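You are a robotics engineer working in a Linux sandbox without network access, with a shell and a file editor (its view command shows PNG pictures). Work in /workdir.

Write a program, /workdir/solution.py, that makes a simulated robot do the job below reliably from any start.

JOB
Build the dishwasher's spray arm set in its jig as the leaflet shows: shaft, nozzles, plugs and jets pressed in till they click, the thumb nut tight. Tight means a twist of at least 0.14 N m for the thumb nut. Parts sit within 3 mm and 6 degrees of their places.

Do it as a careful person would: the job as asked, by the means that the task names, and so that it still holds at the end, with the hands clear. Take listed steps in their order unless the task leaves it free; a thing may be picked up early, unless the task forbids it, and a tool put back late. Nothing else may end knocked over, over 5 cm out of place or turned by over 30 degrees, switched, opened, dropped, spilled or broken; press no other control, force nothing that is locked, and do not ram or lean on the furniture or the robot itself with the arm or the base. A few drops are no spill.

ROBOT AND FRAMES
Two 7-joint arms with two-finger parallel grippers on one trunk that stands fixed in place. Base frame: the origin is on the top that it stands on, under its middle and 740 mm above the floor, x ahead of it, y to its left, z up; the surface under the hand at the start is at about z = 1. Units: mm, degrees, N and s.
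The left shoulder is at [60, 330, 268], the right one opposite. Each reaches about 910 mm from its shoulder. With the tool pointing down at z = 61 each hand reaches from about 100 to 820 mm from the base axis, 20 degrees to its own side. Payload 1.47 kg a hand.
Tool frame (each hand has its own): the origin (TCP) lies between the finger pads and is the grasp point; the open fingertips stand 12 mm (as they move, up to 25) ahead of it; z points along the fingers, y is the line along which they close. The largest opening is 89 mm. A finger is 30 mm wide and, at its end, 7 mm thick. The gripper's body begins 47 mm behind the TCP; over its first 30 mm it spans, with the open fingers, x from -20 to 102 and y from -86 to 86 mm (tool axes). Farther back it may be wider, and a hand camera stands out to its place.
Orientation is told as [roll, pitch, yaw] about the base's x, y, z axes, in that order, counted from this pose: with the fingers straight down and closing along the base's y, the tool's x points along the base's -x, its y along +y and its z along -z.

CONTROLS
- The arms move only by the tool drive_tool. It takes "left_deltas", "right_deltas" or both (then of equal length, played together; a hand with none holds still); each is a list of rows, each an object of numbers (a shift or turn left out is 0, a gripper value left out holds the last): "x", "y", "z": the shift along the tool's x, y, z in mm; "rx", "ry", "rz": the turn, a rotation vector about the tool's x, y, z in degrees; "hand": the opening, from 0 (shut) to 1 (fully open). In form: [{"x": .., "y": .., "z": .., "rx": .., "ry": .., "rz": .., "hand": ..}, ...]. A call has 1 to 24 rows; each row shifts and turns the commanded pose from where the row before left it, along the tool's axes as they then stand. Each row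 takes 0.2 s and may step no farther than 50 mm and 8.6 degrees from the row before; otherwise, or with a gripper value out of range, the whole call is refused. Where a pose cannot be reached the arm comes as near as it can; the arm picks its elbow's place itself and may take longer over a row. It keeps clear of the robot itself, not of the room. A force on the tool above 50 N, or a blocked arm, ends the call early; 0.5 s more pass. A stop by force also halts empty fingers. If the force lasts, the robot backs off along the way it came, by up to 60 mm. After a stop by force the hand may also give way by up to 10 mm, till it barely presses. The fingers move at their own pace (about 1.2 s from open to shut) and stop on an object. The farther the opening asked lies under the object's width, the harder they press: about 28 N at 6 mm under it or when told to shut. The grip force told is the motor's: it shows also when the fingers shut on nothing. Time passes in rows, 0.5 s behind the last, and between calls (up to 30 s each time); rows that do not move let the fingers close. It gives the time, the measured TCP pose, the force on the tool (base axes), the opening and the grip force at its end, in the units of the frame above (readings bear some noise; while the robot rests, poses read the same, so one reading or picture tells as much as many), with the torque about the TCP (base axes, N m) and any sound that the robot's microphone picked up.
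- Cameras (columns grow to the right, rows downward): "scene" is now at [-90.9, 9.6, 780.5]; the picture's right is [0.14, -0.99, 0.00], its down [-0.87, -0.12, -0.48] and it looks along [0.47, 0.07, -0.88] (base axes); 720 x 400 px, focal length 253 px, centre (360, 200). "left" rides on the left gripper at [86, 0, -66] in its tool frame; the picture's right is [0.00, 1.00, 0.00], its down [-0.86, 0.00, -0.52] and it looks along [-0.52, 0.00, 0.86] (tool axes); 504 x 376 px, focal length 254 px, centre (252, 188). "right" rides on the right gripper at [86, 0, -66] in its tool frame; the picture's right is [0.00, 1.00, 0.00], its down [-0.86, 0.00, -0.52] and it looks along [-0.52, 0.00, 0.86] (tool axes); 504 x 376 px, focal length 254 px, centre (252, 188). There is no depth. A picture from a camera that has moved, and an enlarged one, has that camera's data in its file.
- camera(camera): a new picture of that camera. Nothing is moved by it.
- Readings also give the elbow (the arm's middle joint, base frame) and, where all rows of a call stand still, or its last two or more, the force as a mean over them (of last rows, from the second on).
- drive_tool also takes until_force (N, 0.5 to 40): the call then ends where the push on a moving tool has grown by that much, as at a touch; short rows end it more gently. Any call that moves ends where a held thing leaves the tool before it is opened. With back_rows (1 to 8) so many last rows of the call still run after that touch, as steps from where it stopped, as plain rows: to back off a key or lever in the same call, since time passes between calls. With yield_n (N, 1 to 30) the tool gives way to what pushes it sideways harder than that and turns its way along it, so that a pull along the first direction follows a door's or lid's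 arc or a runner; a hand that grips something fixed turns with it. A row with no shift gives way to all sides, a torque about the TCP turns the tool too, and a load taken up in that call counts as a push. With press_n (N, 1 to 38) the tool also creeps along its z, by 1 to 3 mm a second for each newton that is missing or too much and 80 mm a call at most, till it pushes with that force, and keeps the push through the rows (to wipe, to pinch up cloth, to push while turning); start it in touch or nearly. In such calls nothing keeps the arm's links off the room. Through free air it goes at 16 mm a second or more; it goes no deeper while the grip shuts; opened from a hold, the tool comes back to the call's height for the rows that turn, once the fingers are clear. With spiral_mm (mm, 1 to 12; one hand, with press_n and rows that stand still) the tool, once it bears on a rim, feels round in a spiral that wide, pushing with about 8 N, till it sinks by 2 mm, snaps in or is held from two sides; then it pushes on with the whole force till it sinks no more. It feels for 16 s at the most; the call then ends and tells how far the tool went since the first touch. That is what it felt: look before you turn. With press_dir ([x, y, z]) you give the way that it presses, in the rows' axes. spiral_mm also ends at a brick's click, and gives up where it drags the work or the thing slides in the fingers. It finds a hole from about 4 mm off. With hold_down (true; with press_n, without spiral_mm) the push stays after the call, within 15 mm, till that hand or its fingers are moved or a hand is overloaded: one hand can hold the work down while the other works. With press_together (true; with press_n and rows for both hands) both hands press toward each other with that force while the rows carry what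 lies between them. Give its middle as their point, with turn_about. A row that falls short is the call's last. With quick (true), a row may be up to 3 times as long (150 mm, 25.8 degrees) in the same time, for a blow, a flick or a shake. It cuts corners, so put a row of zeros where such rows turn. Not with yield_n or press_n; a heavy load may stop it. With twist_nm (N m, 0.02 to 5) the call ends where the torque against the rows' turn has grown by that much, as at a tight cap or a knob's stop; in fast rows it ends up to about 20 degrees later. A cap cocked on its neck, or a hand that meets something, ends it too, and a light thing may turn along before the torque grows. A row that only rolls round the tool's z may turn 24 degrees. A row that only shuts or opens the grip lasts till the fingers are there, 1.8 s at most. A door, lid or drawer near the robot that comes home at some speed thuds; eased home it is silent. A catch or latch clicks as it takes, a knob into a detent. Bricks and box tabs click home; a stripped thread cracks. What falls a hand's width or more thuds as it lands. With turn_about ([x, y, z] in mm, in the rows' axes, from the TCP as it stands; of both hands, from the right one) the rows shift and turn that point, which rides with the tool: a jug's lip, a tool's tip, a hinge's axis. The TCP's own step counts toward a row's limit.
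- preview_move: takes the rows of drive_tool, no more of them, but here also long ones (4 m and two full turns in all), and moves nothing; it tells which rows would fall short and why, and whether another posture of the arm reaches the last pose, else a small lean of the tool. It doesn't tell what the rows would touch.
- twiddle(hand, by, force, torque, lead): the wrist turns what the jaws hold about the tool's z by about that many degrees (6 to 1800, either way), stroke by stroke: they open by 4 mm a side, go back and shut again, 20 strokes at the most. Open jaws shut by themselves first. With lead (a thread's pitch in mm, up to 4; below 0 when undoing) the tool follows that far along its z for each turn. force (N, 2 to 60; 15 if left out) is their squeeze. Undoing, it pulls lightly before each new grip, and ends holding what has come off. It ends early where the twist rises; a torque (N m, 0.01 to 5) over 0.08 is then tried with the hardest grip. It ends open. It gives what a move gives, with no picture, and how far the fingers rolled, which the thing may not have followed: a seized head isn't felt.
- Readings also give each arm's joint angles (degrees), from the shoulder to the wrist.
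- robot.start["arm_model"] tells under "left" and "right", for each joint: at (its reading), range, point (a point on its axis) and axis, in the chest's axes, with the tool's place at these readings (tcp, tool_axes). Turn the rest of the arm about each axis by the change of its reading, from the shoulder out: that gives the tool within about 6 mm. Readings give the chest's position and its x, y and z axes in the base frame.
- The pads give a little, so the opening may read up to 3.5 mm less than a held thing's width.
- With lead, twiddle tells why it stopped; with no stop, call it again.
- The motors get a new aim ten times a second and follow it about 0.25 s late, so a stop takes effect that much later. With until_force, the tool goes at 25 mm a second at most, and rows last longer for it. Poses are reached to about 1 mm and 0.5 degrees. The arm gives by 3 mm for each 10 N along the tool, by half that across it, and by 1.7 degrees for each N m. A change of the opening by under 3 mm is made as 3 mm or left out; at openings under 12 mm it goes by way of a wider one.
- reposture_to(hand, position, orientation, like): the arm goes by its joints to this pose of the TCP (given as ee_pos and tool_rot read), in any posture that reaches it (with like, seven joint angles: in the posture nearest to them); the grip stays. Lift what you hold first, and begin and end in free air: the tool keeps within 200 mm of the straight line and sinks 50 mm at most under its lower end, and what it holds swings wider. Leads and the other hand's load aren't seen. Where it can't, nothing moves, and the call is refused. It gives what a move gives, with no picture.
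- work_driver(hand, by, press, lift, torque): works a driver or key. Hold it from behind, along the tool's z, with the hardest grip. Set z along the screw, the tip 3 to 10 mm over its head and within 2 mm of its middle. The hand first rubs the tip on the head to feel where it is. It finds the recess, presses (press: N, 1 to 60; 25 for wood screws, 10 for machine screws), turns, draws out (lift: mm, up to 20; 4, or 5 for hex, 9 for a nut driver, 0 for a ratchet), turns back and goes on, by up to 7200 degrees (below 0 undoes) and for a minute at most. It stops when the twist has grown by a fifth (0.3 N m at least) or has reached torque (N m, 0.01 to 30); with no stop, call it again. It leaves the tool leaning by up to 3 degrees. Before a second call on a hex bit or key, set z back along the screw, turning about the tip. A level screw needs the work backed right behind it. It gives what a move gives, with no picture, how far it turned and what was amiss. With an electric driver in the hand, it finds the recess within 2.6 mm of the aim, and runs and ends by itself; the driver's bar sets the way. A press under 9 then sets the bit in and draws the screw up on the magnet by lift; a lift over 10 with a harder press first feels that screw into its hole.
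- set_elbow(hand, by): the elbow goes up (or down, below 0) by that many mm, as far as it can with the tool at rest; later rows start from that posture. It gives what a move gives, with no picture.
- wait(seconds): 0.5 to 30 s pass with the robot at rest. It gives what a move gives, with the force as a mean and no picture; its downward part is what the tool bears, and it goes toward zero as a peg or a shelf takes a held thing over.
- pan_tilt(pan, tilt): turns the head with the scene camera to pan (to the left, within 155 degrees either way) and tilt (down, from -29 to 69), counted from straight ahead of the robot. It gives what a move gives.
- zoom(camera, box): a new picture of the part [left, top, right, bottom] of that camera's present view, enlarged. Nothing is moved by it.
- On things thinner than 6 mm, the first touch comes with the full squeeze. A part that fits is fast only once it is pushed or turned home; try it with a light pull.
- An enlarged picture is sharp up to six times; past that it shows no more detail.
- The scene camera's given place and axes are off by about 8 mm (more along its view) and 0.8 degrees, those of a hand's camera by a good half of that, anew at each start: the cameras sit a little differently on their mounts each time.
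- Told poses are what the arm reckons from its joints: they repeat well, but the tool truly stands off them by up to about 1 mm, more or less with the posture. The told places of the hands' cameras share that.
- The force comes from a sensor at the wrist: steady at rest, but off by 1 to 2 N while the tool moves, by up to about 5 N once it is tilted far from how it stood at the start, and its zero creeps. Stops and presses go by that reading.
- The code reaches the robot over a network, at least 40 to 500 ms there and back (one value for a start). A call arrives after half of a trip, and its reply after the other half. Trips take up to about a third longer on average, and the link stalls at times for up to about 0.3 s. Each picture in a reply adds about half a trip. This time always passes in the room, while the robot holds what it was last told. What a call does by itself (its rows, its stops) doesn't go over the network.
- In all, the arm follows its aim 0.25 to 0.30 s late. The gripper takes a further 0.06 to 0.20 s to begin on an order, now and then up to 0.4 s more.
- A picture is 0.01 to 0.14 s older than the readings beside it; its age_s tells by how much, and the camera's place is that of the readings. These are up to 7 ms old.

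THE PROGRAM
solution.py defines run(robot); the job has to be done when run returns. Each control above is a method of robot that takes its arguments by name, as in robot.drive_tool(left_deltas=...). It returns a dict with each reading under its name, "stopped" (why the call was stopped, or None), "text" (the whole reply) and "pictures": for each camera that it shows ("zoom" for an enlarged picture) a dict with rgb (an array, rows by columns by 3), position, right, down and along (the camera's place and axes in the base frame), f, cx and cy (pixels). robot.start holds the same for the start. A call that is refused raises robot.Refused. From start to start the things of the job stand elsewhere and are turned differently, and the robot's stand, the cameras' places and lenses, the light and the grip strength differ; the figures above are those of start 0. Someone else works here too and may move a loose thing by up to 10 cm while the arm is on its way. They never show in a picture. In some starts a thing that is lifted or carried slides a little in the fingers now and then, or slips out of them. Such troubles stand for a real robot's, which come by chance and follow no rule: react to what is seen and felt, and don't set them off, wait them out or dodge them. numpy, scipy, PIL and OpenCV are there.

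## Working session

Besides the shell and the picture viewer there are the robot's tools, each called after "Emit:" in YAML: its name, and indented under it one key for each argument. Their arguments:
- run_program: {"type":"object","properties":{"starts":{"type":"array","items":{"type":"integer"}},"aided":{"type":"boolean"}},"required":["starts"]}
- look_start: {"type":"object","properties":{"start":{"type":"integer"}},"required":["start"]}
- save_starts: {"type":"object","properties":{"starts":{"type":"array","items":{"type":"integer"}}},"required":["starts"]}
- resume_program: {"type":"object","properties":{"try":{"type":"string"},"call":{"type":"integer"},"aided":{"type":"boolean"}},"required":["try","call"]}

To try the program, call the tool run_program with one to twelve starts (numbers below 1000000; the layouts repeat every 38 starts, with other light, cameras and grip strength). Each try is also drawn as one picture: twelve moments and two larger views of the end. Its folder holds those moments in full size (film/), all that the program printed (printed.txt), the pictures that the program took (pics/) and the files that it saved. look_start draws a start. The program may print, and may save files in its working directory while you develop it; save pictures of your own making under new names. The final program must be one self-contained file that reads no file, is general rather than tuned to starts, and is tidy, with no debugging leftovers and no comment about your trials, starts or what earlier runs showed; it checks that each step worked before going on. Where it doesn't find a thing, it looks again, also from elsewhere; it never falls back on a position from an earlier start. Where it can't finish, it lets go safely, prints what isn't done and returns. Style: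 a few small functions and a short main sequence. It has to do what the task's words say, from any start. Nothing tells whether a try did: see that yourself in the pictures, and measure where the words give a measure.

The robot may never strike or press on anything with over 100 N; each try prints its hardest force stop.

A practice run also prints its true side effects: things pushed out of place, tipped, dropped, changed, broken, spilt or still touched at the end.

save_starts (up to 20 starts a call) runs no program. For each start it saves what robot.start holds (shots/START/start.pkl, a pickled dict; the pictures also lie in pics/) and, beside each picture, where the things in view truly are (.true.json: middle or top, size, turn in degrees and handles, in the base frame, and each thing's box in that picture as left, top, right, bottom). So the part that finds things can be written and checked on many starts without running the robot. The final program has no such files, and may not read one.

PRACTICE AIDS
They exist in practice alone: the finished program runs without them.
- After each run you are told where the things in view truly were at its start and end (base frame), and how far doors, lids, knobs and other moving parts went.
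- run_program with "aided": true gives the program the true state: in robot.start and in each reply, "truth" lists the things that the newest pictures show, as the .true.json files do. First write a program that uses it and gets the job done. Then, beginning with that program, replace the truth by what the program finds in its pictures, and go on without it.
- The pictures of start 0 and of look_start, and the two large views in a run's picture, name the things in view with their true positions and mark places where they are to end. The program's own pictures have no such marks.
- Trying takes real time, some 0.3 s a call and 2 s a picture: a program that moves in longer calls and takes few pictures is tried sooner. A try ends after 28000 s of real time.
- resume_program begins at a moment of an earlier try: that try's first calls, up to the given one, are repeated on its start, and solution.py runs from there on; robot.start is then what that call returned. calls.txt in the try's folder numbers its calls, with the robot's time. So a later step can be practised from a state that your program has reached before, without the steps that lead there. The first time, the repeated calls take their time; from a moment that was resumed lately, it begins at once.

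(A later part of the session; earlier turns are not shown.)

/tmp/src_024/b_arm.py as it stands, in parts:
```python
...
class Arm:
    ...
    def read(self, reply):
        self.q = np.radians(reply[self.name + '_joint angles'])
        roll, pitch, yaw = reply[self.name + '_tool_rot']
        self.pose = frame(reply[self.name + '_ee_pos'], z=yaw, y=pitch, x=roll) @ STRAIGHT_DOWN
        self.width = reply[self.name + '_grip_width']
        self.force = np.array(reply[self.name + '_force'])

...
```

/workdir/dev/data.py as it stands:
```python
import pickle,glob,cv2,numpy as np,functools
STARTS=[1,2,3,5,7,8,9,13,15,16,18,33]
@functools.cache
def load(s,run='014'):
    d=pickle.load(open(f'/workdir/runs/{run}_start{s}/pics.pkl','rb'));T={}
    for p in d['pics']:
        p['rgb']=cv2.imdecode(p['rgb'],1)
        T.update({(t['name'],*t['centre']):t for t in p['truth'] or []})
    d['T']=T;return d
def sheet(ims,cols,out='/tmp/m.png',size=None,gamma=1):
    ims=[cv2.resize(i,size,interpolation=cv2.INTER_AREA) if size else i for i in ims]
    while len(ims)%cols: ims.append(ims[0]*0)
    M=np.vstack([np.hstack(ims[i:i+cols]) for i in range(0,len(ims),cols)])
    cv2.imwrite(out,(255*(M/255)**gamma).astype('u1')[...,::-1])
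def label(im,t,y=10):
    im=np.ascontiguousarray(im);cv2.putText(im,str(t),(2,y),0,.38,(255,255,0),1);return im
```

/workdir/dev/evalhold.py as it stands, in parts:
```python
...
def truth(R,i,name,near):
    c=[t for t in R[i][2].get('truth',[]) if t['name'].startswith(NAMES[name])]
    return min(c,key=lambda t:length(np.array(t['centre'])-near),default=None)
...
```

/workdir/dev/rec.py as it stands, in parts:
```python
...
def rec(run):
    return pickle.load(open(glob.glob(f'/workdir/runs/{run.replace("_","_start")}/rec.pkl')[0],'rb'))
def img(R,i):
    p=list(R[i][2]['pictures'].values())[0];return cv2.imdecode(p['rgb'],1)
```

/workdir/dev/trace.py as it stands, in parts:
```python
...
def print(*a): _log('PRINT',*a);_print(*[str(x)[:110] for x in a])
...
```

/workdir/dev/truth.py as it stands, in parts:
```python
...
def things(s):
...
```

```bash
cd /workdir && cat src/f_bench.py
```

```text
# ---------------------------------------------------------------- the bench

FAR = 2000
FOUND = 0.42
TABLE = block(np.eye(4), (-FAR, -FAR, -100), (FAR, FAR, -8))
MAST = [block(np.eye(4), (-110, -50, 0), (70, 50, 105)), block(frame(y=-7), (-35, -25, 0), (25, 25, 800), 10)]
# Measured from the jig: the 2 mm mat under it, then the walls and the next workplace, which the arms keep out of.
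MAT = ((-156, -423, -FAR), (174, 423, FAR))
SURROUNDINGS = [((-FAR, 585, 0), (FAR, FAR, FAR)), ((375, -FAR, 0), (FAR, FAR, FAR)), ((-160, -FAR, 0), (400, -470, 25)),
                ((-160, -FAR, 0), (400, -478, 60)), ((-200, -FAR, 0), (400, -700, 130)), ((170, -FAR, 0), (400, -750, 270))]


@dataclass(eq=False)
class Thing:
    kind: Kind
    pose: np.ndarray
    pictures: tuple = ()
    mounted: bool = False

    @property
    def middle(self):
        return moved(self.pose, self.kind.shape.middle)

    def blocks(self, margin=0):
        return [block(self.pose, low, high, margin) for low, high in self.kind.shape.bulk]


class Bench(Mover):
    """Knows what lies where, and looks for what it does not know."""

    def __init__(self, robot):
        super().__init__(robot)
        self.things, self.room, self.unknown, self.suspects, self.bad_grasps, self.clicks = [], [], [], [], [], 0
        self.jig = self.mat = self.spots = self.doubt = None

    def call(self, control, **arguments):
        reply = super().call(control, **arguments)
        self.clicks += any(sound in str(reply.get('heard')) for sound in ('snap', 'click'))
        for arm in self.arms:
            part = arm.held
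            if part and arm.width < 0.5 * part.kind.width:
                part.pose = arm.pose @ arm.hold
                arm.carry(None)
                self.forget(part)
                raise Failed(f'the {part.kind.name} slipped out of the fingers')
        return reply

    def blocks(self, skip=None):
        return [TABLE, *MAST, *self.room, *self.unknown, *self.clutter(skip)]

    def clutter(self, skip=None, margin=0):
        return [each for thing in self.things if thing is not skip for each in thing.blocks(margin)]

    def columns(self):
        return [block(frame(arm.base, z=turn), (-62, -28, 0), (62, 28, 300)) for arm in self.arms for turn in (0, 45, 90, 135)]

    def loose(self, kind):
        return [thing for thing in self.things if thing.kind is kind and not thing.mounted]

    def flat_things(self):
        return [thing for thing in self.things if thing.kind in (JIG, *LONG_THINGS)]

    def ledges(self):
        """Points along the tops of the jig, the bars and the holders, where a dropped part may land."""
        return [moved(thing.pose, (0, y, thing.kind.shape.middle[2])) for thing in self.flat_things()
                for y in (-50, 50, -150, 150) if abs(y) < thing.kind.shape.edges[:, 1].max()]

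    def foot(self, point):
        """The point under this one, on the table, on the mat or on top of a flat thing."""
        tops = [thing.middle[2] for thing in self.flat_things()
                if distance_to(thing.blocks(), np.array([*point[:2], thing.middle[2] - 1])) < 0]
        return np.array([*point[:2], max([2.0 * (distance_to([self.mat], point) < 0), *(z for z in tops if z < point[2] - 2)])])

    def picture(self, arm, point=None, size=0):
        """The whole view of an arm's camera, or an enlarged one that is `size` mm high around a point."""
        if point is None:
            return Picture(arm, self.robot.camera(camera=arm.name)['pictures'][arm.name])
        lens = self.robot.start['pictures'][arm.name]['f']
        local = moved(inverse(arm.pose @ MOUNT @ arm.camera_error), point)
        half = WIDE / 2 * np.clip(size * lens / local[2] / WIDE[1], 1 / 6, 0.9)
        centre = np.clip(WIDE / 2 + lens * local[:2] / local[2], half, WIDE - half)
        box = np.round([*centre - half, *centre + half], 1).tolist()
        return Picture(arm, self.robot.zoom(camera=arm.name, box=box)['pictures']['zoom'])

    def portrait(self, arm, thing):
        return self.picture(arm) if thing.kind in LONG_THINGS else self.picture(arm, thing.middle, 75)

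    def blind(self, tool, point, skip=None):
        """How much of the space around a point is hidden from the camera of a tool at this pose."""
        around = np.add(point, [(0, 0, -5), (10, 0, 0), (-10, 0, 0), (0, 10, 0), (0, -10, 0)])
        return np.mean(hidden(MAST + self.columns() + self.clutter(skip), (tool @ MOUNT)[:3, 3], around))

    def look(self, point, distance, slants, skip=None):
        """Brings a hand's camera to a new place with a clear view of a point; gives that arm."""
        options = []
        for (rank, slant), turn in itertools.product(enumerate(slants), range(0, 360, 30)):
            tool = frame(point, z=turn, y=slant - 31, x=180) @ frame(-moved(MOUNT, (0, 0, distance)))
            stale = any(difference(tool, arm.pose) < 80 for arm in self.arms)
            options.append(Option([tool], 0.7 * rank + 9 * self.blind(tool, point, skip) + 3 * stale + 0.5 * self.random.random()))
        return self.begin(self.rank(options, OPEN), OPEN).arm

    def find_jig(self):
        """Looks along the bench for the jig and the leaflet behind it, staying high until they are known."""
        left = self.arms[0]
        centres, radii, _ = left.balls(left.q[None], left.width)
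        wall = max(500, (centres[0, :, 1] + radii).max() + 10)
        self.unknown = [block(np.eye(4), low, (FAR, FAR, top)) for low, top in
                        (((150, -FAR, 0), 140), ((580, -FAR, 0), 270), ((720, -FAR, 0), FAR), ((-FAR, wall, 0), FAR))]
        between = np.mean([arm.pose[1, 3] for arm in self.arms])
        for aside in (0, 150, -150, 60, -300, -60):
            point = (350, np.clip(between + aside, -300, 330), 0)
            picture = self.picture(self.look(point, 470, (0, 15, 30)))
            pose = seek(picture, JIG.shape, [frame(point, z=turn) for turn in range(-20, 21)], 280)
            if pose is not None:
                return pose
        raise Failed('the jig was not found')

    def find_leaflet(self):
        guesses = [self.jig.pose @ frame((225, 0, 0), z=turn, y=25) for turn in range(-8, 9)]
        self.unknown = self.unknown[:1] + [block(self.jig.pose @ frame((165, 0, 0), y=25), (0, -280, 0), (200, 280, 310))]
        for ahead in (130, 150, 110, 90):
            picture = self.picture(self.look(moved(self.jig.pose, (ahead, 0, 0)), 400, (0, 15, 30)))
            pose = seek(picture, LEAFLET.shape, guesses, 60)
            if pose is not None:
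                self.things.append(Thing(LEAFLET, pose))
                self.unknown.pop()
                return

    def survey(self):
        """Calibrates the cameras, finds the jig and looks over the whole workplace around it."""
        for arm in self.arms:
            calibrate(arm, [self.robot.start['pictures'][arm.name]])
        self.jig = Thing(JIG, self.find_jig(), mounted=True)
        self.things.append(self.jig)
        origin = frame(self.jig.pose[:3, 3])
        self.mat, self.room = block(origin, *MAT), [block(origin, *corners) for corners in SURROUNDINGS]
        self.find_leaflet()
        self.spots = np.mgrid[10:origin[0, 3] + 350:20, origin[1, 3] - 455:origin[1, 3] + 570:20, 12:13].reshape(3, -1).T
        self.doubt = np.ones(len(self.spots))
        for _ in range(8):
            self.explore()
        self.find(SHAFT)
        self.unknown.pop(0)

    def explore(self):
        """Looks at the piece of the table that is least known."""
        self.doubt *= np.where(distance_to(MAST + self.columns() + self.jig.blocks(), self.spots) < 0, 0.5, 1)
        self.doubt *= distance_to([each for thing in self.loose(LEAFLET) for each in thing.blocks()], self.spots) > 0
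        nearness = np.exp(-(length(self.spots[::3, None] - self.spots) / 130) ** 2)
        best = np.argmax(nearness @ self.doubt)
        self.doubt *= 1 - 0.5 * nearness[best]
        try:
            self.scan(self.look(self.spots[3 * best] * (1, 1, 0), 340, (0, 15, 30, 45)))
        except NoWay:
            pass

    def scan(self, arm):
        """Adds the things that are new in the view of an arm's camera."""
        centres, radii, rank = arm.balls(arm.q[None], arm.width)
        own = [block(frame(centre), (0, 0, 0), (0, 0, 0), 0.75 * radius) for centre, radius in zip(centres[0, rank < 4], radii)]
        behind = block(np.eye(4), (-FAR, -FAR, 0), (-40, FAR, 30))
        wide = self.picture(arm).masked([behind, *own, *self.columns(), *MAST, *self.room], 12)
        centre = wide.ground(WIDE / 2, 2)
        for kind in LONG_THINGS:
            if not any(thing.kind is kind for thing in self.things):
                guesses = [frame(centre, z=turn) for turn in np.arange(-90, 90, 1.5)]
                pose = seek(wide.masked(self.clutter(), 18), kind.shape, guesses, 260)
                self.things += [Thing(kind, pose)] if pose is not None else []
        wide = wide.masked(self.clutter(margin=3), 12)
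        seen = sample(cv2.erode(wide.clear, np.ones((9, 9)), borderValue=0), wide.project(self.spots))
        self.doubt *= 1 - 0.95 * seen * np.exp(-(length(self.spots - centre) / 330) ** 4)
        for point in blobs(wide)[:16]:
            if not hidden(self.clutter(margin=3), wide.eye, point):
                close = self.picture(arm, point, 100)
                support, kind, pose = identify([close], self.foot(point), SMALL_PARTS, 16)
                if support > FOUND and distance_to(self.clutter(), moved(pose, kind.shape.middle)) > 3:
                    self.things.append(Thing(kind, pose, (close,)))

    def search(self, ledge, kind):
        """Looks for a dropped part around a point on top of a flat thing."""
        picture = self.picture(self.look(ledge + (0, 0, 10), 260, (25, 40, 10)), ledge, 140)
        known = [each for thing in self.things if thing.kind in SMALL_PARTS for each in thing.blocks(1)]
        support, _, pose = identify([picture.masked(known, ledge[2])], ledge, [kind], 60)
        if support > FOUND + 0.04 and abs(self.foot(moved(pose, kind.shape.middle))[2] - ledge[2]) < 1:
            self.things.append(Thing(kind, pose, (picture,)))
            self.suspects = []

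    def find(self, kind):
        """A loose part of this kind: first one that lies in the way, then one that stands near the hand at work."""
        for tries in range(24):
            while self.suspects and kind in SMALL_PARTS:
                self.search(self.suspects.pop(0), kind)
            if self.loose(kind):
                hand = min((arm.pose[:3, 3] for arm in self.arms), key=lambda place: place[2])
                return min(self.loose(kind), key=lambda thing: (self.foot(thing.middle)[2] < 5,
                                                                length(thing.middle - hand) + 10 * tilt_of(thing.pose)))
            self.explore()
            self.suspects = self.ledges() if tries % 8 == 6 and not self.loose(kind) else []
        raise Missing(f'no {kind.name} was found')

    def forget(self, thing):
        """Notes that a thing is no longer where it was, and is most likely near there."""
        def away(points):
            return length((points - thing.middle)[..., :2])

        self.things = [other for other in self.things if other is not thing]
        self.doubt += 0.03 + 4 * np.exp(-(away(self.spots) / 110) ** 2)
        self.suspects = sorted((ledge for ledge in self.ledges() if away(ledge) < 110 and ledge[2] < thing.middle[2] - 3), key=away)

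    def refresh(self, arm, thing):
        """Takes a loose thing's pose from a new picture; tells whether it is still there."""
        if thing.kind in LONG_THINGS:
            picture = self.picture(arm).masked(self.clutter(thing), thing.middle[2])
            level = frame(self.foot(thing.middle), z=heading(thing.pose[:, 0]))
            guess = match(picture, [(thing.kind.shape, level @ frame(z=turn)) for turn in (-1, 0, 1)], 12)[0][2]
            pose, support = fit(thing.kind.shape, guess, [picture], (3, 3, 1, 0.3, 0.3, 2), 3)
        else:
            picture = self.picture(arm, thing.middle, 90)
            kinds = (PLUG, SLEEVE) if thing.kind.colour == 'black' else (thing.kind,)
            support, kind, pose = identify([*thing.pictures, picture], self.foot(thing.middle), kinds)
            support *= kind is thing.kind
        if support > FOUND:
            thing.pose, thing.pictures = pose, (*thing.pictures[-1:], picture)
        return support > FOUND
```

```bash
cd /workdir && cat src/g_job.py
```

```text
# ---------------------------------------------------------------- taking and putting down

HOVER = 55
ROOM = 14
STAND_UP = (-64, -58, -52, -45)


def grasp(kind, lean=0, tilts=(0,), roll=0):
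    """The tool's pose in a part's axes, leaning so far and clear of the table at each tilt of the part.

    Rolled sideways, the fingers go as low as they can.
    """
    pad = frame((0, 0, 5 if roll else kind.grip + 5), x=roll) @ frame(y=lean, x=180)
    corners = [(x, y, 0) for x in (-10, 10) for y in (-kind.width / 2 - 10, kind.width / 2 + 10)]
    for tilt in tilts:
        up = frame(y=tilt)[2, :3]
        pad[:3, 3] += max(0, 6.5 + kind.shape.underside(tilt) - min(moved(pad, corners) @ up)) * up
    return pad @ frame((0, 0, 5 - fingertip(kind.width)))


def grasps(part, straight):
    """Tool poses that take a part, with their costs: along its axis, or in any way that lets it be put down better."""
    kind = part.kind
    if tilt_of(part.pose) > 20:
        return [] if straight else grasps_lying(part)
    ways = [(0, 0)] if straight else [(lean, 0) for lean in (0, -12, 12, -24, 24, 33, -38, -52, -64)]
    ways += [(24, 7), (-52, -4)] if kind.grip > 5 and not straight else []
    most = 0 if straight else {WASH_ARM: 12, RINSE_ARM: 18}.get(kind, 0)
    return [(part.pose @ frame(z=turn) @ frame((shift, 0, 0)) @ grasp(kind, lean, roll=roll),
             abs(lean) / 15 + abs(shift) / 4 + (roll / 8) ** 2)
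            for turn in ((-90, 90) if kind in LONG_THINGS else range(0, 360, 15))
            for roll in range(-most, most + 1, 6) for lean, shift in ways]


def grasps_lying(part):
    """Ways to take a part that has fallen over, so as to stand it up or else to lay it on its side."""
    tilt = tilt_of(part.pose)
    turns = [heading(part.pose[:, 2])] if tilt < 160 else range(0, 360, 30)
    ways = [(0, lean, 0) for lean in STAND_UP] + [(90, lean, 0) for lean in range(-140, -50, 10)]
    ways += [(90, lean, 180) for lean in range(-120, -50, 10)]
    return [(frame(part.pose[:3, 3], z=turn, y=tilt) @ grasp(part.kind, lean, [tilt, after]) @ frame(z=flip),
             after / 10 + abs(lean + 90) / 20) for turn in turns for after, lean, flip in ways if abs(lean + tilt) < 65]


def backed(pose, distance=HOVER):
    return pose @ frame((0, 0, -distance))


def approach(bench, part, arms):
    """Brings an open hand in front of a part, if it can one of `arms` and straight; gives the arm and its grasp."""
    for _ in range(4):
        for straight, room in ((True, ROOM), (True, 7), (False, ROOM), (False, 7)):
            options = [Option([backed(pose), backed(pose, 25), pose], cost + 6 * bench.blind(backed(pose), part.middle, part)
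                              + sum(3 for bad in bench.bad_grasps if difference(bad, pose) < 5))
                       for pose, cost in grasps(part, straight)]
            ranked = bench.rank(options, part.kind.width + room, arms if straight else None, bench.blocks(part))
            if ranked:
                break
        else:
            break
        arm = bench.begin(ranked, part.kind.width + room).arm
        bench.call('wait', seconds=0.5)
        if bench.refresh(arm, part):
            poses = [pose for pose, _ in grasps(part, straight) if difference(backed(pose), arm.pose) < 12]
            if poses:
                return arm, min(poses, key=lambda pose: difference(backed(pose), arm.pose))
        elif not bench.refresh(bench.look(part.middle, 230, (35, 20, 50), part), part):
            break
    bench.forget(part)
    raise Failed(f'the {part.kind.name} is not where it was seen, or out of reach')


def pick(bench, part, arms):
    """Takes a part up from the table; gives the arm that holds it."""
    arm, pose = approach(bench, part, arms)
    bench.drive(arm, backed(pose, HOVER - 8))
    bench.drive(arm, pose, 5, until_force=8)
    if difference(arm.pose, pose) < 4:
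        bench.grip(arm, 0)
    if abs(arm.width - part.kind.width + 0.7) > 2.2:
        bench.grip(arm, part.kind.width + 7)
        bench.drive(arm, backed(pose))
        bench.forget(part)
        bench.bad_grasps.append(pose)
        raise Failed(f'the fingers missed the {part.kind.name}')
    bench.things.remove(part)
    arm.carry(part)
    bench.drive(arm, raised(backed(pose, HOVER - 15), 20), 15)
    return arm


def check_hold(arm, picture):
    """Finds in a picture how the part sits between the fingers, even if it slid or swung; tells how well."""
    kind, view = arm.held.kind, picture.unmasked()
    pad, held = picture.tool @ frame((0, 0, fingertip(arm.width) - 5)), picture.tool @ arm.hold
    pose, support = fit(kind.shape, held, [view], (1.5, 0.3, 0.1, 0.3, 2, 1), 2.5, pad)
    if kind in SMALL_PARTS and (support < 0.5 or length(moved(pose - held, (0, 0, kind.grip))) > 1.4):
        slid = [(kind.shape, pad @ frame((0, 0, slide), y=swing) @ inverse(pad) @ held)
                for slide in range(-12, 9) for swing in range(-35, 36, 5)]
        fits = [fit(kind.shape, guess, [view], (0.1, 0.3, 3, 0.3, 4, 1), 2.5, pad) for _, _, guess in match(view, slid, 0)[:4]]
        pose, support = max([(pose, support - 0.1), *fits], key=lambda result: result[1])
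    arm.hold = inverse(picture.tool) @ pose
    return support


def release(bench, arm):
    """Opens the fingers a little and draws them back; gives the part where they left it."""
    part = arm.held
    part.pose, part.pictures = arm.pose @ arm.hold, ()
    arm.carry(None)
    bench.grip(arm, part.kind.width + 8)
    bench.drive(arm, raised(backed(arm.pose), 5), 20)
    return part


def free_spots(bench, arms):
    """Level places on the table with room around them, in easy reach of one of the arms, each with a cost."""
    spots, blocks = bench.spots, bench.blocks()[1:] + bench.columns()
    room = np.minimum(distance_to(blocks, spots), distance_to(blocks, spots + (0, 0, 180)) - 60)
    reach = np.min([np.abs(length(spots - arm.base) - 450) for arm in arms], 0)
    merit = np.minimum(room, 70) - 0.2 * reach + 20 * (distance_to([bench.mat], spots) < 0) - 30 * np.minimum(bench.doubt, 1)
    merit[(np.abs(distance_to([bench.mat], spots)) < 25) | (room < 35) | (reach > 260)] = -np.inf
    for _ in range(10):
        if merit.max() > -np.inf:
            best = spots[merit.argmax()]
            yield bench.foot(best), -merit.max() / 30
            merit[length(spots - best) < 70] = -np.inf


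def put_down(bench, arm, arms):
    """Puts the held part where one of the arms can take it better: upright if the grip allows it, else on its side."""
    kind, ahead = arm.held.kind, inverse(arm.hold)[:3, 2]
    options, obstacles = [], bench.blocks()[1:] + bench.columns()
    spots = [*free_spots(bench, arms), (bench.foot(arm.held.middle), 2)]
    for tilt in (0,) if kind in LONG_THINGS else (0, 90):
        now = inverse(arm.hold @ frame(z=heading(ahead) if tilt else 0))
        then = grasp(kind, STAND_UP[0] if tilt else 0, [tilt, 0]) @ frame(z=90 * (kind in LONG_THINGS))
        places = [(rest_pose(kind, spot, heading(arm.held.pose[:, 0]) + turn, tilt), cost + tilt / 5)
                  for spot, cost in spots for turn in range(0, 360, 30)]
        later = [Option([place @ then]) for place, _ in places]
        handy = {id(option.poses) for option in bench.rank(later, kind.width + ROOM, None if tilt else arms)}
        for (place, cost), option in zip(places, later):
            pose = place @ now
            if tilt_of(pose) > 105 and distance_to(obstacles, moved(pose, np.array(arm.load)[:, :3])).min() > 8:
                options.append(Option([raised(pose, 50), pose, raised(backed(pose), 5)], cost + 8 * (id(option.poses) not in handy)))
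    pose = bench.begin(bench.rank(options, kind.width + 8, [arm])).poses[1]
    bench.drive(arm, raised(pose, 10), 15)
    bench.drive(arm, raised(pose, -4), 0.6, until_force=3)
    bench.things.append(release(bench, arm))
```

```bash
cd /workdir && cat src/h_mount.py
```

```text
# ---------------------------------------------------------------- mounting

PRESSED_IN = (SHAFT, *STEMMED)
NUT_TORQUE = 0.22
NUT_LEAD = 1.25
# The shaft's end meets the palm when it is this far behind the TCP.
PALM = 42.5


@dataclass
class Seat:
    """Where a kind of part belongs in the axes of the thing that takes it, and how far it slides in or on."""
    kind: Kind
    base: Thing
    place: tuple
    depth: float
    tried: bool = False
    fast: bool = False

    @property
    def home(self):
        return self.base.pose @ frame(self.place)

    @property
    def mark(self):
        """The point to aim by: the mouth of a hole, or the middle of what is free of the shaft."""
        return moved(self.home, (0, 0, self.depth if self.kind in PRESSED_IN else self.depth / 2))

    def tool(self, hold, near):
        """The tool's pose with the held part at home, turned as little as may be from the pose `near`."""
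        turn = heading((inverse(self.home) @ near @ hold)[:, 0])
        return self.home @ frame(z=round(turn / self.kind.symmetry) * self.kind.symmetry) @ inverse(hold)

    def lowest(self, tool):
        """That pose, raised to keep the palm off the shaft's end."""
        return raised(tool, max(0, self.home[2, 3] + self.depth - PALM - tool[2, 3]))


def ways_in(bench, seat, hold, arms):
    """The ways to bring a held part from where its seat is in view down onto it, best first."""
    options = []
    for turn in range(-90, 270, max(seat.kind.symmetry, 30)):
        home = seat.tool(hold, frame(z=turn, x=180))
        for aside in (-70, 70) if seat.kind in LONG_THINGS else (0,):
            above = raised(home, seat.depth + 35) @ frame((0, aside, 0))
            cost = 6 * bench.blind(above, seat.mark + (0, 0, 6), seat.base)
            options.append(Option([above, raised(home, seat.depth), seat.lowest(home)], cost))
    return bench.rank(options, seat.kind.width + 8, arms)


def locate(bench, seat, picture, part, extent):
    """Corrects the place of the jig and all in it by the edges near a seat that the part leaves in view."""
    origin, edges = frame(seat.mark * (1, 1, 0)), []
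    for thing in [seat.base] if seat.kind in PRESSED_IN else [thing for thing in bench.things if thing.mounted]:
        own = thing.kind.shape.seen_from(moved(inverse(thing.pose), picture.eye))
        points = moved(thing.pose, own[:, :3])
        keep = (length(points - seat.mark) < extent) & ~hidden(bench.clutter(thing, -0.5) + part.blocks(), picture.eye, points)
        edges += list(np.hstack([points - origin[:3, 3], own[:, 3:] @ thing.pose[:3, :3].T])[keep])
    if not edges:
        return False
    shape = Shape(edges, middle=seat.mark[2])
    slack = (2, 2, 0.05, 0, 0, seat.kind in PRESSED_IN or extent > 200)
    fits = [fit(shape, pose, [picture], slack, 3) for pose in (origin, match(picture, [(shape, origin)], 10)[0][2])]
    pose, support = max(fits, key=lambda result: result[1] - 0.01 * difference(result[0], origin))
    for thing in bench.things:
        if thing.mounted and support > 0.35:
            thing.pose = pose @ inverse(origin) @ thing.pose
    return support > 0.35


def line_up(bench, arm, seat):
    """Brings the held part just over the mouth of its seat; gives the tool's pose with the part at home."""
    bench.begin(ways_in(bench, seat, arm.hold, [arm]))
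    bench.call('wait', seconds=0.5)
    part = Thing(seat.kind, arm.pose @ arm.hold)
    picture = bench.portrait(arm, part)
    if check_hold(arm, picture) < 0.35 or tilt_of(arm.hold) < 170:
        raise Failed(f'the {seat.kind.name} sits askew in the fingers')
    if seat.kind in LONG_THINGS:
        locate(bench, seat, picture, part, 250)
    if not locate(bench, seat, bench.picture(arm, seat.mark, 90), part, 45 + seat.depth / 2):
        raise Failed(f'the seat of the {seat.kind.name} was not made out')
    home = seat.tool(arm.hold, arm.pose)
    bench.drive(arm, raised(home, seat.depth + 12), 20)
    bench.drive(arm, raised(home, seat.depth + 3), 2, until_force=6)
    return home


def sunk(arm, seat):
    """How far the held part is in its hole or on the shaft."""
    return seat.home[2, 3] + seat.depth - (arm.pose @ arm.hold)[2, 3]


def press_in(bench, arm, seat, home):
    """Pushes the held part into its hole; tells whether it clicked, or is at least seen to stand in the hole."""
    clicks = bench.clicks
    bench.drive(arm, raised(home, seat.depth - 7), 0.7, yield_n=1, until_force=7)
    if sunk(arm, seat) < -2.5:
        return False
    bench.drive(arm, raised(arm.pose, -23), 1, yield_n=2.5, until_force=26)
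    seat.fast = bench.clicks > clicks
    if not seat.fast:
        check_hold(arm, bench.picture(arm, seat.mark + (0, 0, 8), 70).behind(seat.base.blocks()))
    return seat.fast or (tilt_of(arm.pose @ arm.hold) < 10 and sunk(arm, seat) > 0.5)


def slide_on(bench, arm, seat, home):
    """Lowers the held part onto the shaft, feeling round if it bears on the end; tells whether it went on."""
    way, enough = (6, 2.5) if seat.kind is NUT else (20, 6)
    bench.drive(arm, raised(home, seat.depth - way), 0.7, yield_n=1, until_force=7)
    if sunk(arm, seat) < enough:
        bench.play(arm, [{'z': 0}] * 3, press_n=9, spiral_mm=4)
    if sunk(arm, seat) > enough and seat.kind is not NUT:
        bench.drive(arm, seat.lowest(raised(arm.pose, sunk(arm, seat) - seat.depth)), 3, yield_n=2, until_force=8)
    return sunk(arm, seat) > enough


def tighten(bench, arm, seat):
    """Turns the nut between the fingers until it takes the torque, and draws the hand back."""
    arm.carry(None)
    for _ in range(6):
        reply = bench.call('twiddle', hand=arm.name, by=1800, force=15, torque=NUT_TORQUE, lead=NUT_LEAD)
        if reply['stopped'] or arm.pose[2, 3] < (seat.home @ grasp(NUT))[2, 3] - 3:
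            break
    seat.fast = 'torque asked for' in str(reply['stopped'])
    bench.grip(arm, NUT.width + ROOM)
    bench.drive(arm, backed(arm.pose), 20)


def set_in(bench, arm, seat):
    """Takes the held part to its seat and as far home as the grip allows, and lets go of it."""
    seat.tried = True
    home = line_up(bench, arm, seat)
    if not (press_in if seat.kind in PRESSED_IN else slide_on)(bench, arm, seat, home):
        bench.drive(arm, raised(arm.pose, 35), 5)
        raise Failed(f'the {seat.kind.name} did not find its way in')
    if seat.kind is NUT:
        tighten(bench, arm, seat)
    else:
        release(bench, arm)


def is_in(bench, seat, short=0):
    """Looks, from up to three sides, whether the part is in its seat, at most about `short` mm from home."""
    kind = seat.kind
    for _ in range(3):
        part = Thing(kind, seat.home)
        arm = bench.look(part.middle + (0, 0, 8), 300 if kind in LONG_THINGS else 230, (40, 30, 50, 20), seat.base)
        picture = bench.portrait(arm, part)
        locate(bench, seat, picture, part, 250 if kind in LONG_THINGS else 45 + seat.depth / 2)
        view = picture.behind(bench.clutter(margin=-0.5))
        guess = match(view, [(kind.shape, raised(seat.home, height)) for height in range(12)], 1)[0][2]
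        pose, support = fit(kind.shape, guess, [view], (0.2, 0.2, 2, 1, 1, 1), 2)
        if support > FOUND and colour_share(view, kind, pose) > 0.35 and length((pose - seat.home)[:3, 3]) < short + 4:
            return True
    return False


def come_down(bench, seat, tool, width):
    """Lowers an empty hand onto a seat till it touches, or is at the pose `tool` in the part's axes; gives the arm."""
    poses = [seat.home @ frame(z=turn) @ tool for turn in range(0, 360, 30)]
    option = bench.begin(bench.rank([Option([raised(pose, seat.depth + 15), seat.lowest(pose)]) for pose in poses], width), width)
    bench.drive(option.arm, option.poses[1], 1, until_force=8)
    return option.arm


def push_home(bench, seat):
    """Pushes a part down with the fingertips, shut or astride the shaft; tells whether it is home then."""
    width, clicks = 0 if seat.kind in PRESSED_IN else 18, bench.clicks
    arm = come_down(bench, seat, frame((0, 0, seat.kind.shape.height + fingertip(width)), x=180), width)
    if seat.kind in PRESSED_IN:
        bench.play(arm, [{'z': 0}] * 12, press_n=33)
    bench.drive(arm, raised(arm.pose, 75), 15)
    return bench.clicks > clicks or is_in(bench, seat)


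def settle(bench, seat):
    """Makes sure of a part that was let go at its seat and helps it home if need be; tells whether it is there."""
    if seat.kind in PRESSED_IN:
        return seat.fast or (is_in(bench, seat, seat.depth) and push_home(bench, seat))
    if seat.kind is not NUT:
        return is_in(bench, seat) or push_home(bench, seat)
    if not seat.fast and is_in(bench, seat, seat.depth):
        tighten(bench, come_down(bench, seat, raised(grasp(NUT), 6), NUT.width + ROOM), seat)
    return seat.fast and is_in(bench, seat)


def attempt(bench, seat, arms):
    """One go at filling a seat with one of these arms; tells whether it is filled now."""
    for arm in bench.arms:
        if arm.held:
            seat.tried = False
            put_down(bench, arm, arms)
    if not seat.tried:
        arm = pick(bench, bench.find(seat.kind), arms)
        if arm not in arms or min(tilt_of(arm.pose), tilt_of(arm.hold)) < 173:
            return False
        set_in(bench, arm, seat)
    if not settle(bench, seat):
        seat.tried = False
        bench.forget(Thing(seat.kind, raised(seat.home, seat.depth)))
        raise Failed(f'the {seat.kind.name} is not in its seat')
    return True


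def mount(bench, seat):
    """Fetches a part and mounts it, trying again when something goes amiss; gives the mounted part."""
    arms = [arm for arm in bench.arms if ways_in(bench, seat, inverse(grasp(seat.kind)), [arm])]
    bench.setbacks = 0
    for _ in range(16):
        try:
            if attempt(bench, seat, arms):
                bench.things.append(Thing(seat.kind, seat.home, mounted=True))
                return bench.things[-1]
        except Failed as failure:
            print(f'Setback: {failure}')
            bench.setbacks += 1
            if isinstance(failure, Missing):
                break
    raise Failed(f'the {seat.kind.name} and the parts after it are not mounted')


def build(bench):
    def stack(kind, height):
        return mount(bench, Seat(kind, shaft, (0, 0, height), SHAFT.shape.height - height))

    def fill(kind, bar, holes):
        for hole in holes:
            mount(bench, Seat(kind, bar, (0, hole, bar.kind.shape.height - 8), 8))

    shaft = mount(bench, Seat(SHAFT, bench.jig, (0, 0, 14), 12))
    stack(RING, 20)
    stack(BUSH, 28)
    wash_arm = stack(WASH_ARM, 38)
    fill(PLUG, wash_arm, (-167, 167))
    fill(NOZZLE, wash_arm, (-45, 45, -85, 85, -125, 125))
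    stack(SLEEVE, 58)
    rinse_arm = stack(RINSE_ARM, 82)
    fill(JET, rinse_arm, (-75, -165, 75, 165))
    stack(BUSH, 98)
    stack(NUT, 108)


def stand_clear(bench):
    """Puts down whatever is still held, and parks both arms."""
    for arm in bench.arms:
        try:
            if arm.held:
                put_down(bench, arm, bench.arms)
            bench.park(arm)
        except Failed as failure:
            print(f'The {arm.name} hand stays where it is: {failure}')


def run(robot):
    bench = Bench(robot)
    try:
        bench.survey()
        build(bench)
    except Failed as failure:
        print(f'Not done: {failure}')
    stand_clear(bench)
```

```bash
cd /workdir && cat dev/trace.py && cat dev/off.py && cat dev/lg.sh dev/sb.sh dev/mk.sh dev/ed.py && ls runs | tail -15
```

```text
# ======== DEV TRACE
import pickle as _pk, time as _tm, traceback as _tb
np.set_printoptions(suppress=True, precision=1, linewidth=250)
_LOG=[];_REC=[];_T=[0]
def _log(*a): _LOG.append(f'{len(_REC):4d} {_T[0]:6.1f} '+' '.join(map(str,a)))
def _six(a,b=None):
    d=a if b is None else a@inverse(b);return f"{a[:3,3]-(0 if b is None else b[:3,3])} r{Rotation.from_matrix(d[:3,:3]).as_rotvec(degrees=True)}"
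class _Proxy:
    def __init__(s,r): s._r=r;s.start=r.start;s.Refused=r.Refused
    def __getattr__(s,n):
        def f(**k):
            _snap()
            try: r=getattr(s._r,n)(**k)
            except s.Refused as e: _REC.append((n,k,str(e)));_log('   REFUSED',n,str(e)[:200]);raise
            keep=dict(r);keep['pictures']={c:dict(p,rgb=cv2.imencode('.png',p['rgb'])[1]) for c,p in r.get('pictures',{}).items() if n in('camera','zoom')}
            _REC.append((n,k,keep));_T[0]=r.get('time_s',_T[0])
            h=k.get('hand') or ('left' if 'left_deltas' in k else 'right');x={a:b for a,b in k.items() if a not in('left_deltas','right_deltas','position','orientation','like','hand','seconds','camera','box')}
            if 'left_ee_pos' in r:
                extra=[l[:150] for l in r['text'].split('\n') if not l.startswith(('left_','right_','chest','head pan','time_s','stops so far','left joints','right joints'))]
                extra=' | '.join(extra).replace('the force on the tool changed by as much as was asked','FORCE').split('; the commanded')[0]
                if x or extra or 'hand' in str(k.get(h+'_deltas')): _log('     ',n[:5],h[0],x or '',np.array(r[h+'_ee_pos']),np.array(r[h+'_tool_rot']),'F',np.array(r[h+'_force']),'w',r[h+'_grip_width'],round(r[h+'_grip_force']),extra)
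            return r
        return f
_B=[];_ST=[]
def _snap():
    for b in _B: _ST.append(dict(n=len(_REC),bench={k:(np.float16(v) if k=='doubt' and v is not None else list(v) if isinstance(v,list) else v) for k,v in vars(b).items() if k in('room','unknown','mat','spots','doubt')},things=[(t.kind.name,t.pose,t.mounted) for t in b.things],arms=[dict(q=a.q,pose=a.pose,width=a.width,camera_error=a.camera_error,hold=a.hold,load=a.load,held=a.held and a.held.kind.name) for a in b.arms]))
def _wrap(owner,name,before=None,after=None):
    g=owner if isinstance(owner,dict) else None;f=g[name] if g else getattr(owner,name)
    def w(*a,**k):
        m=before(*a,**k) if before else None
        r=f(*a,**k)
        if after: after(m,r,*a,**k)
        return r
    g.__setitem__(name,w) if g else setattr(owner,name,w)
_G=globals()
_wrap(Bench,'__init__',None,lambda m,r,b,*x:_B.append(b))
def _th(t): return f'{t.kind.name}{t.middle.round().astype(int)}t{tilt_of(t.pose):.0f}'
_wrap(_G,'calibrate',None,lambda m,r,a,*x:_log('cal',a.name,round(r,2),_six(a.camera_error)))
_wrap(Bench,'scan',lambda b,a:(len(b.things),len(_REC)),lambda m,r,b,a:_log('scan',a.name,a.pose[:3,3].round(),'pics',len(_REC)-m[1],*[_th(t) for t in b.things[m[0]:]]))
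_wrap(Bench,'refresh',lambda b,a,t:t.middle,lambda m,r,b,a,t:_log('  refresh',a.name,r,_th(t),t.middle-m))
_wrap(_G,'mount',lambda b,s:_log('MOUNT',s.kind.name,tuple(map(float,s.place))))
_wrap(_G,'put_down',lambda b,a,*x:_log('  PUTDOWN',a.name,a.held.kind.name,round(180-tilt_of(a.hold))))
_wrap(_G,'check_hold',lambda a,*x:a.hold,lambda m,r,a,*x:_log('  hold',r and round(r,2),_six(a.hold,m),'at',a.hold[:3,3]))
_F=[];_wrap(_G,'fit',None,lambda m,r,*x:_F.append(r))
_wrap(_G,'locate',lambda b,s,*x:s.home,lambda m,r,b,s,*x:_log('  locate',r,round(_F[-2][1],2),round(_F[-1][1],2),_six(s.home,m),'at',s.home[:3,3]))
_wrap(_G,'is_in',None,lambda m,r,b,s,*x:_log('  is_in',r,round(_F[-1][1],2),_six(_F[-1][0],s.home)))
_wrap(_G,'come_down',lambda b,s,*x:_log('  COMEDOWN'))
_wrap(Bench,'search',lambda b,*x:len(b.things),lambda m,r,b,p,k:_log('SEARCH',p,k.name,*[_th(t) for t in b.things[m:]]))
_wrap(_G,'line_up',None,lambda m,r,b,a,s:_log('  home',r[:3,3],'now',a.pose[:3,3]))
_print=print
def print(*a): _log('PRINT',*a);_print(*[str(x)[:110] for x in a])
_run=run
def run(robot):
    t=_tm.time();c=_tm.process_time()
    try: _run(_Proxy(robot))
    except Exception: _log(_tb.format_exc());_print(_tb.format_exc()[-400:])
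    _print('real',round(_tm.time()-t),'cpu',round(_tm.process_time()-c),'calls',len(_REC))
    _pk.dump(_ST,open('states.pkl','wb'));open('log.txt','w').write('\n'.join(_LOG)+'\n');_pk.dump((robot.start,_REC),open('rec.pkl','wb'))
import sys;sys.path.insert(0,'/workdir/dev')
exec(open('/workdir/dev/vis.py').read())
from rec import rec,img
import pickle,time
class Fake:
    class Refused(Exception): pass
    def __init__(s,start): s.start=start;s.st=dict(start,stopped=None)
    def reposture_to(s,hand,position,orientation,like):
        s.st.update({hand+'_ee_pos':position,hand+'_tool_rot':orientation,hand+'_joint angles':like});return s.st
def plain(n,jig):
    b=Bench(Fake(pickle.load(open(f'/workdir/shots/{n}/start.pkl','rb'))))
    b.jig=Thing(JIG,frame((*jig,0)),mounted=True);o=b.jig.pose
    b.things+=[b.jig,Thing(LEAFLET,o@frame((225,0,0),y=25))];b.mat,b.room=block(o,*MAT),[block(o,*c) for c in SURROUNDINGS]
    b.spots=np.mgrid[10:o[0,3]+350:20,o[1,3]-455:o[1,3]+570:20,12:13].reshape(3,-1).T;b.doubt=np.zeros(len(b.spots))
    for a in b.arms: a.q=PARKED.copy();a.pose=a.tool(a.q[None])[0]
    return b
KINDS={k.name:k for k in (*SMALL_PARTS,*LONG_THINGS,JIG,LEAFLET)}
def at(run,call):
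    """bench as it was just before this call"""
    st,R=rec(run);S=pickle.load(open(f'/workdir/runs/{run.replace("_","_start")}/states.pkl','rb'))
    s=[s for s in S if s['n']<=call][-1];b=Bench(Fake(st));b.__dict__.update(s['bench'])
    b.things=[Thing(KINDS[k],p,mounted=m) for k,p,m in s['things']];b.jig=b.things[0] if b.things else None
    for a,d in zip(b.arms,s['arms']):
        a.__dict__.update(d);a.held=a.held and Thing(KINDS[a.held],a.pose@a.hold)
    return b,R
def pic(run,i):
    b,R=at(run,i);n,k,r=R[i];p=list(r['pictures'].values())[0]
    return Picture(b.arms[k['camera']=='right'],dict(p,rgb=cv2.imdecode(p['rgb'],1)))
import functools;rec=functools.cache(rec)
#!/bin/sh
# lg.sh run from to
awk -v a=$2 -v b=$3 '$1>=a && $1<=b' /workdir/runs/$(echo $1|sed s/_/_start/)/log.txt | sed -E "s/(left|right) joints allow[^]]*\] ?\|?//; s/stops so far[^|]*\|?//; s/ +/ /g; s/\[ /[/g; s/'//g; s/yield_n/y/; s/until_force/uf/; s/ \((left|right) hand\)//; s/stopped in row/st/" | cut -c1-${4:-200}
#!/bin/sh
# sb.sh run k before after [width]: log around the k-th setback
n=$(grep "PRINT" /workdir/runs/$(echo $1|sed s/_/_start/)/log.txt | sed -n ${2}p | awk '{print $1}')
echo "== $1"; sh /workdir/dev/lg.sh $1 $((n-$3)) $((n+$4)) ${5:-160}
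cd /workdir; cat src/*.py dev/trace.py "$@" > solution.py; python3 -c "import solution"; wc -l src/*.py | tail -1
def sub(f,*pairs):
    import glob
    f=glob.glob('/workdir/src/'+f+'*')[0] if '/' not in f else f
    s=open(f).read()
    for a,b in zip(pairs[::2],pairs[1::2]):
        assert s.count(a)==1,(f,a,s.count(a)); s=s.replace(a,b)
    open(f,'w').write(s)
def fn(f,name,new):
    """replace a def/class by name"""
    import glob,ast
    f=glob.glob('/workdir/src/'+f+'*')[0];s=open(f).read();L=s.split('\n')
    n=[n for n in ast.walk(ast.parse(s)) if getattr(n,'name',None)==name and hasattr(n,'body')];assert len(n)==1,(name,len(n));n=n[0]
    a=min([n.lineno]+[d.lineno for d in n.decorator_list]);b=n.end_lineno
    if not new.strip():
        while b<len(L) and not L[b].strip(): b+=1
    L[a-1:b]=new.strip('\n').split('\n') if new.strip() else []
    open(f,'w').write('\n'.join(L))
024_start18
024_start2
024_start24
025_start0
025_start18
025_start2
025_start21
025_start24
025_start27
025_start30
025_start35
025_start6
025_start7
025_start8
025_start9
```

```bash
cd /workdir && for r in 24 9 27 18 30 8 0 6; do echo "== $r"; cat runs/025_start$r/printed.txt | uniq -c | cut -c1-160 | head -20; done
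```

```text
== 24
      1 Setback: the wash arm slipped out of the fingers
      1 Setback: no wash arm was found
      1 Not done: the wash arm and the parts after it are not mounted
      1 real 1557 cpu 339 calls 338
== 9
      1 Setback: the bush is not where it was seen, or out of reach
      1 Setback: the nozzle did not find its way in
      1 Setback: the fingers missed the nozzle
     16 Setback: the nozzle is not where it was seen, or out of reach
      1 Not done: the nozzle and the parts after it are not mounted
      1 real 2129 cpu 289 calls 537
== 27
     16 Setback: the seal ring is not where it was seen, or out of reach
      1 Not done: the seal ring and the parts after it are not mounted
      1 real 1177 cpu 267 calls 176
== 18
      1 Setback: the fingers missed the plug
      1 Setback: the plug did not find its way in
      1 Setback: the nozzle is not in its seat
      1 Setback: the nozzle did not find its way in
      1 real 2801 cpu 198 calls 658
== 30
      1 Setback: the nozzle is not in its seat
      1 Setback: no arm reaches there
      1 real 2580 cpu 177 calls 607
== 8
      1 Setback: the plug is not where it was seen, or out of reach
      1 Setback: no arm reaches there
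      1 Setback: the fingers missed the jet
      1 real 2716 cpu 201 calls 672
== 0
      1 Setback: the nozzle slipped out of the fingers
      1 Setback: the nozzle is not in its seat
      1 real 2449 cpu 170 calls 570
== 6
      2 Setback: the fingers missed the rinse arm
      1 Setback: the rinse arm slipped out of the fingers
      1 Setback: no arm reaches there
      1 Setback: the bush slipped out of the fingers
      1 real 2607 cpu 205 calls 593
```

```bash
cd /workdir && sh dev/lg.sh 025_27 0 120 200 | grep -v "^ *[0-9]* [0-9.]* drive" | head -40; ls runs/025_start27 runs/025_start27/film; cat dev/vis.py dev/rec.py
```

```text
 0 0.0 cal left 0.91 [0.3 4.1 -3.9] r[0. -0. 0.1]
 0 0.0 cal right 0.98 [0.1 2. -2.9] r[-0. 0. -0.3]
 16 12.8 scan right [350. 338. 239.] pics 10 nozzle holder[373 337 18]t0 nozzle[425 418 13]t0 nozzle[355 422 13]t0 nozzle[557 316 11]t0 plug[425 249 13]t180
 28 45.5 scan right [230. -236. 238.] pics 10 wash arm[272 28 22]t0 jet holder[378 -360 18]t0 bush[205 -140 5]t0 jet[322 -270 12]t0 jet[269 -278 12]t0 shaft[145 -206 15]t0 thumb nut[196 63 9]t0
 41 72.3 scan right [510. -317. 238.] pics 12 seal ring[520 -436 4]t1 bush[569 -385 5]t0 sleeve[499 -318 14]t1 jet[404 -241 12]t0 jet[443 -436 10]t0
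 45 98.5 scan right [185. 137. 239.] pics 3 plug[122 243 11]t0 nozzle[203 221 11]t0
 55 108.5 scan right [509. 143. 238.] pics 9 nozzle[514 200 13]t0 nozzle[522 20 13]t0
 62 131.8 scan left [591. 518. 238.] pics 5
 67 149.2 scan left [110. 505. 240.] pics 3
 72 161.2 scan left [310. -21. 238.] pics 3 rinse arm[462 -6 18]t0
 72 161.2 MOUNT shaft (0.0, 0.0, 14.0)
 78 181.4 refresh right True shaft[148 -204 15]t0 [2.5 2.1 0. ]
 86 195.7 hold 0.74 [-0.3 -0.2 0. ] r[0.3 -0.2 -1.4] at [0.2 -0.2 104.6]
 87 195.7 locate True 0.74 0.74 [2.3 -0.8 0. ] r[0. 0. 0.] at [368.8 31.1 14. ]
 89 200.8 home [369.2 30.9 118.6] now [369. 30.8 132.9]
 93 212.8 MOUNT seal ring (0.0, 0.0, 20.0)
 93 212.8 PRINT Setback: the seal ring is not where it was seen, or out of reach
 100 225.7 scan right [470. -383. 238.] pics 4 seal ring[521 -436 4]t1
 100 225.7 PRINT Setback: the seal ring is not where it was seen, or out of reach
 106 239.6 scan right [511. -422. 238.] pics 5 seal ring[519 -435 4]t0
 106 239.6 PRINT Setback: the seal ring is not where it was seen, or out of reach
 110 253.6 scan right [456. -383. 239.] pics 3 seal ring[520 -435 4]t0
 110 253.6 PRINT Setback: the seal ring is not where it was seen, or out of reach
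 115 264.0 scan right [531. -371. 240.] pics 4 seal ring[520 -436 4]t0
 115 264.0 PRINT Setback: the seal ring is not where it was seen, or out of reach
runs/025_start27:
calls.txt
film
film.png
log.txt
pics
printed.txt
rec.pkl
solution.py
states.pkl

runs/025_start27/film:
00_0s.png
01_24s.png
02_54s.png
03_72s.png
04_90s.png
05_119s.png
06_147s.png
07_194s.png
08_240s.png
09_282s.png
10_363s.png
11_430s.png
import sys,types,glob
sys.path.insert(0,'/workdir/dev')
from data import *
for f in sorted(glob.glob('/workdir/src/*.py')): exec(compile(open(f).read(),f,'exec'))
np.set_printoptions(suppress=True,precision=2,linewidth=200)
def P(p,err=np.eye(4)): return Picture(types.SimpleNamespace(camera_error=err,width=p['width'],pose=p['tool']),p)
def draw(pic,items,k=2,crop=None,gamma=.7):
    im=cv2.resize((255*(pic.rgb/255)**gamma).astype('u1'),None,fx=k,fy=k,interpolation=cv2.INTER_CUBIC)
    for it,col in zip(items,itertools.cycle([(255,0,0),(0,255,255),(255,255,0)])):
        for u,v in pic.outline(*it)[1]:
            if abs(u)<2000 and abs(v)<2000: cv2.circle(im,(int(((u+.5)*k-.5)*16),int(((v+.5)*k-.5)*16)),10,col,-1,cv2.LINE_AA,4)
    if crop is not None:
        u,v=(pic.project(crop[0])+.5)*k;im=cv2.getRectSubPix(im,(crop[1],crop[1]),(float(round(u)),float(round(v))))
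    return im
import sys;sys.path.insert(0,'/workdir/dev')
import pickle,cv2,numpy as np,glob
from data import sheet,label
np.set_printoptions(suppress=True,precision=1,linewidth=220)
def rec(run):
    return pickle.load(open(glob.glob(f'/workdir/runs/{run.replace("_","_start")}/rec.pkl')[0],'rb'))
def img(R,i):
    p=list(R[i][2]['pictures'].values())[0];return cv2.imdecode(p['rgb'],1)
```

```bash
cd /workdir && ls shots | head -50 | tr '\n' ' '; ls shots/27 shots/27/pics; cat dev/truth.py
```

```text
0 1 10 11 12 13 14 15 16 17 18 19 2 20 21 22 23 24 25 26 27 28 29 3 30 31 32 33 34 35 36 37 4 5 6 7 8 9 shots/27:
pics
start.pkl

shots/27/pics:
000_left.json
000_left.png
000_left.true.json
000_right.json
000_right.png
000_right.true.json
000_scene.json
000_scene.png
000_scene.true.json
import json,glob,numpy as np
def things(s):
    out=[]
    for f in sorted(glob.glob(f'/workdir/shots/{s%38}/pics/*.true.json')):
        d=json.load(open(f))
        d=d if isinstance(d,list) else d.get('things',d)
        for t in d:
            if not any(o['name']==t['name'] and np.allclose(o['centre'],t['centre'],atol=3) for o in out): out.append(t)
    return out
```

```bash
cd /workdir && cat > /tmp/a.py <<'E'
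exec(open('/workdir/dev/off.py').read())
st,R=rec('025_27')
ims=[label(img(R,i),str(i)) for i in range(93,125) if R[i][0]=='camera']
print(len(ims));sheet(ims[:4],2)
import truth
rows=[]
for s in range(38):
    T=truth.things(s);j=[t for t in T if 'jig' in t['name']]
    if not j: print(s,'nojig');continue
    j=np.array(j[0]['centre'])
    for t in T:
        c=np.array(t['centre'])-j*(1,1,0)
        if c[1]<-430: rows.append((t['name'],s,c.round()))
for r in sorted(rows,key=lambda r:r[2][1]): print(r)
E
python3 /tmp/a.py
```

```text
6
0 nojig
1 nojig
2 nojig
3 nojig
4 nojig
6 nojig
7 nojig
8 nojig
9 nojig
11 nojig
12 nojig
13 nojig
14 nojig
15 nojig
17 nojig
18 nojig
19 nojig
20 nojig
21 nojig
23 nojig
25 nojig
26 nojig
27 nojig
29 nojig
30 nojig
32 nojig
33 nojig
35 nojig
36 nojig
('cross divider', 22, array([ 129., -597.,   30.]))
('bearing bush', 31, array([ 115., -464.,    7.]))
('rinse jet', 5, array([ 154., -453.,   13.]))
('rinse jet', 10, array([ 223., -444.,   11.]))
('rinse jet', 37, array([ 155., -441.,   13.]))
```

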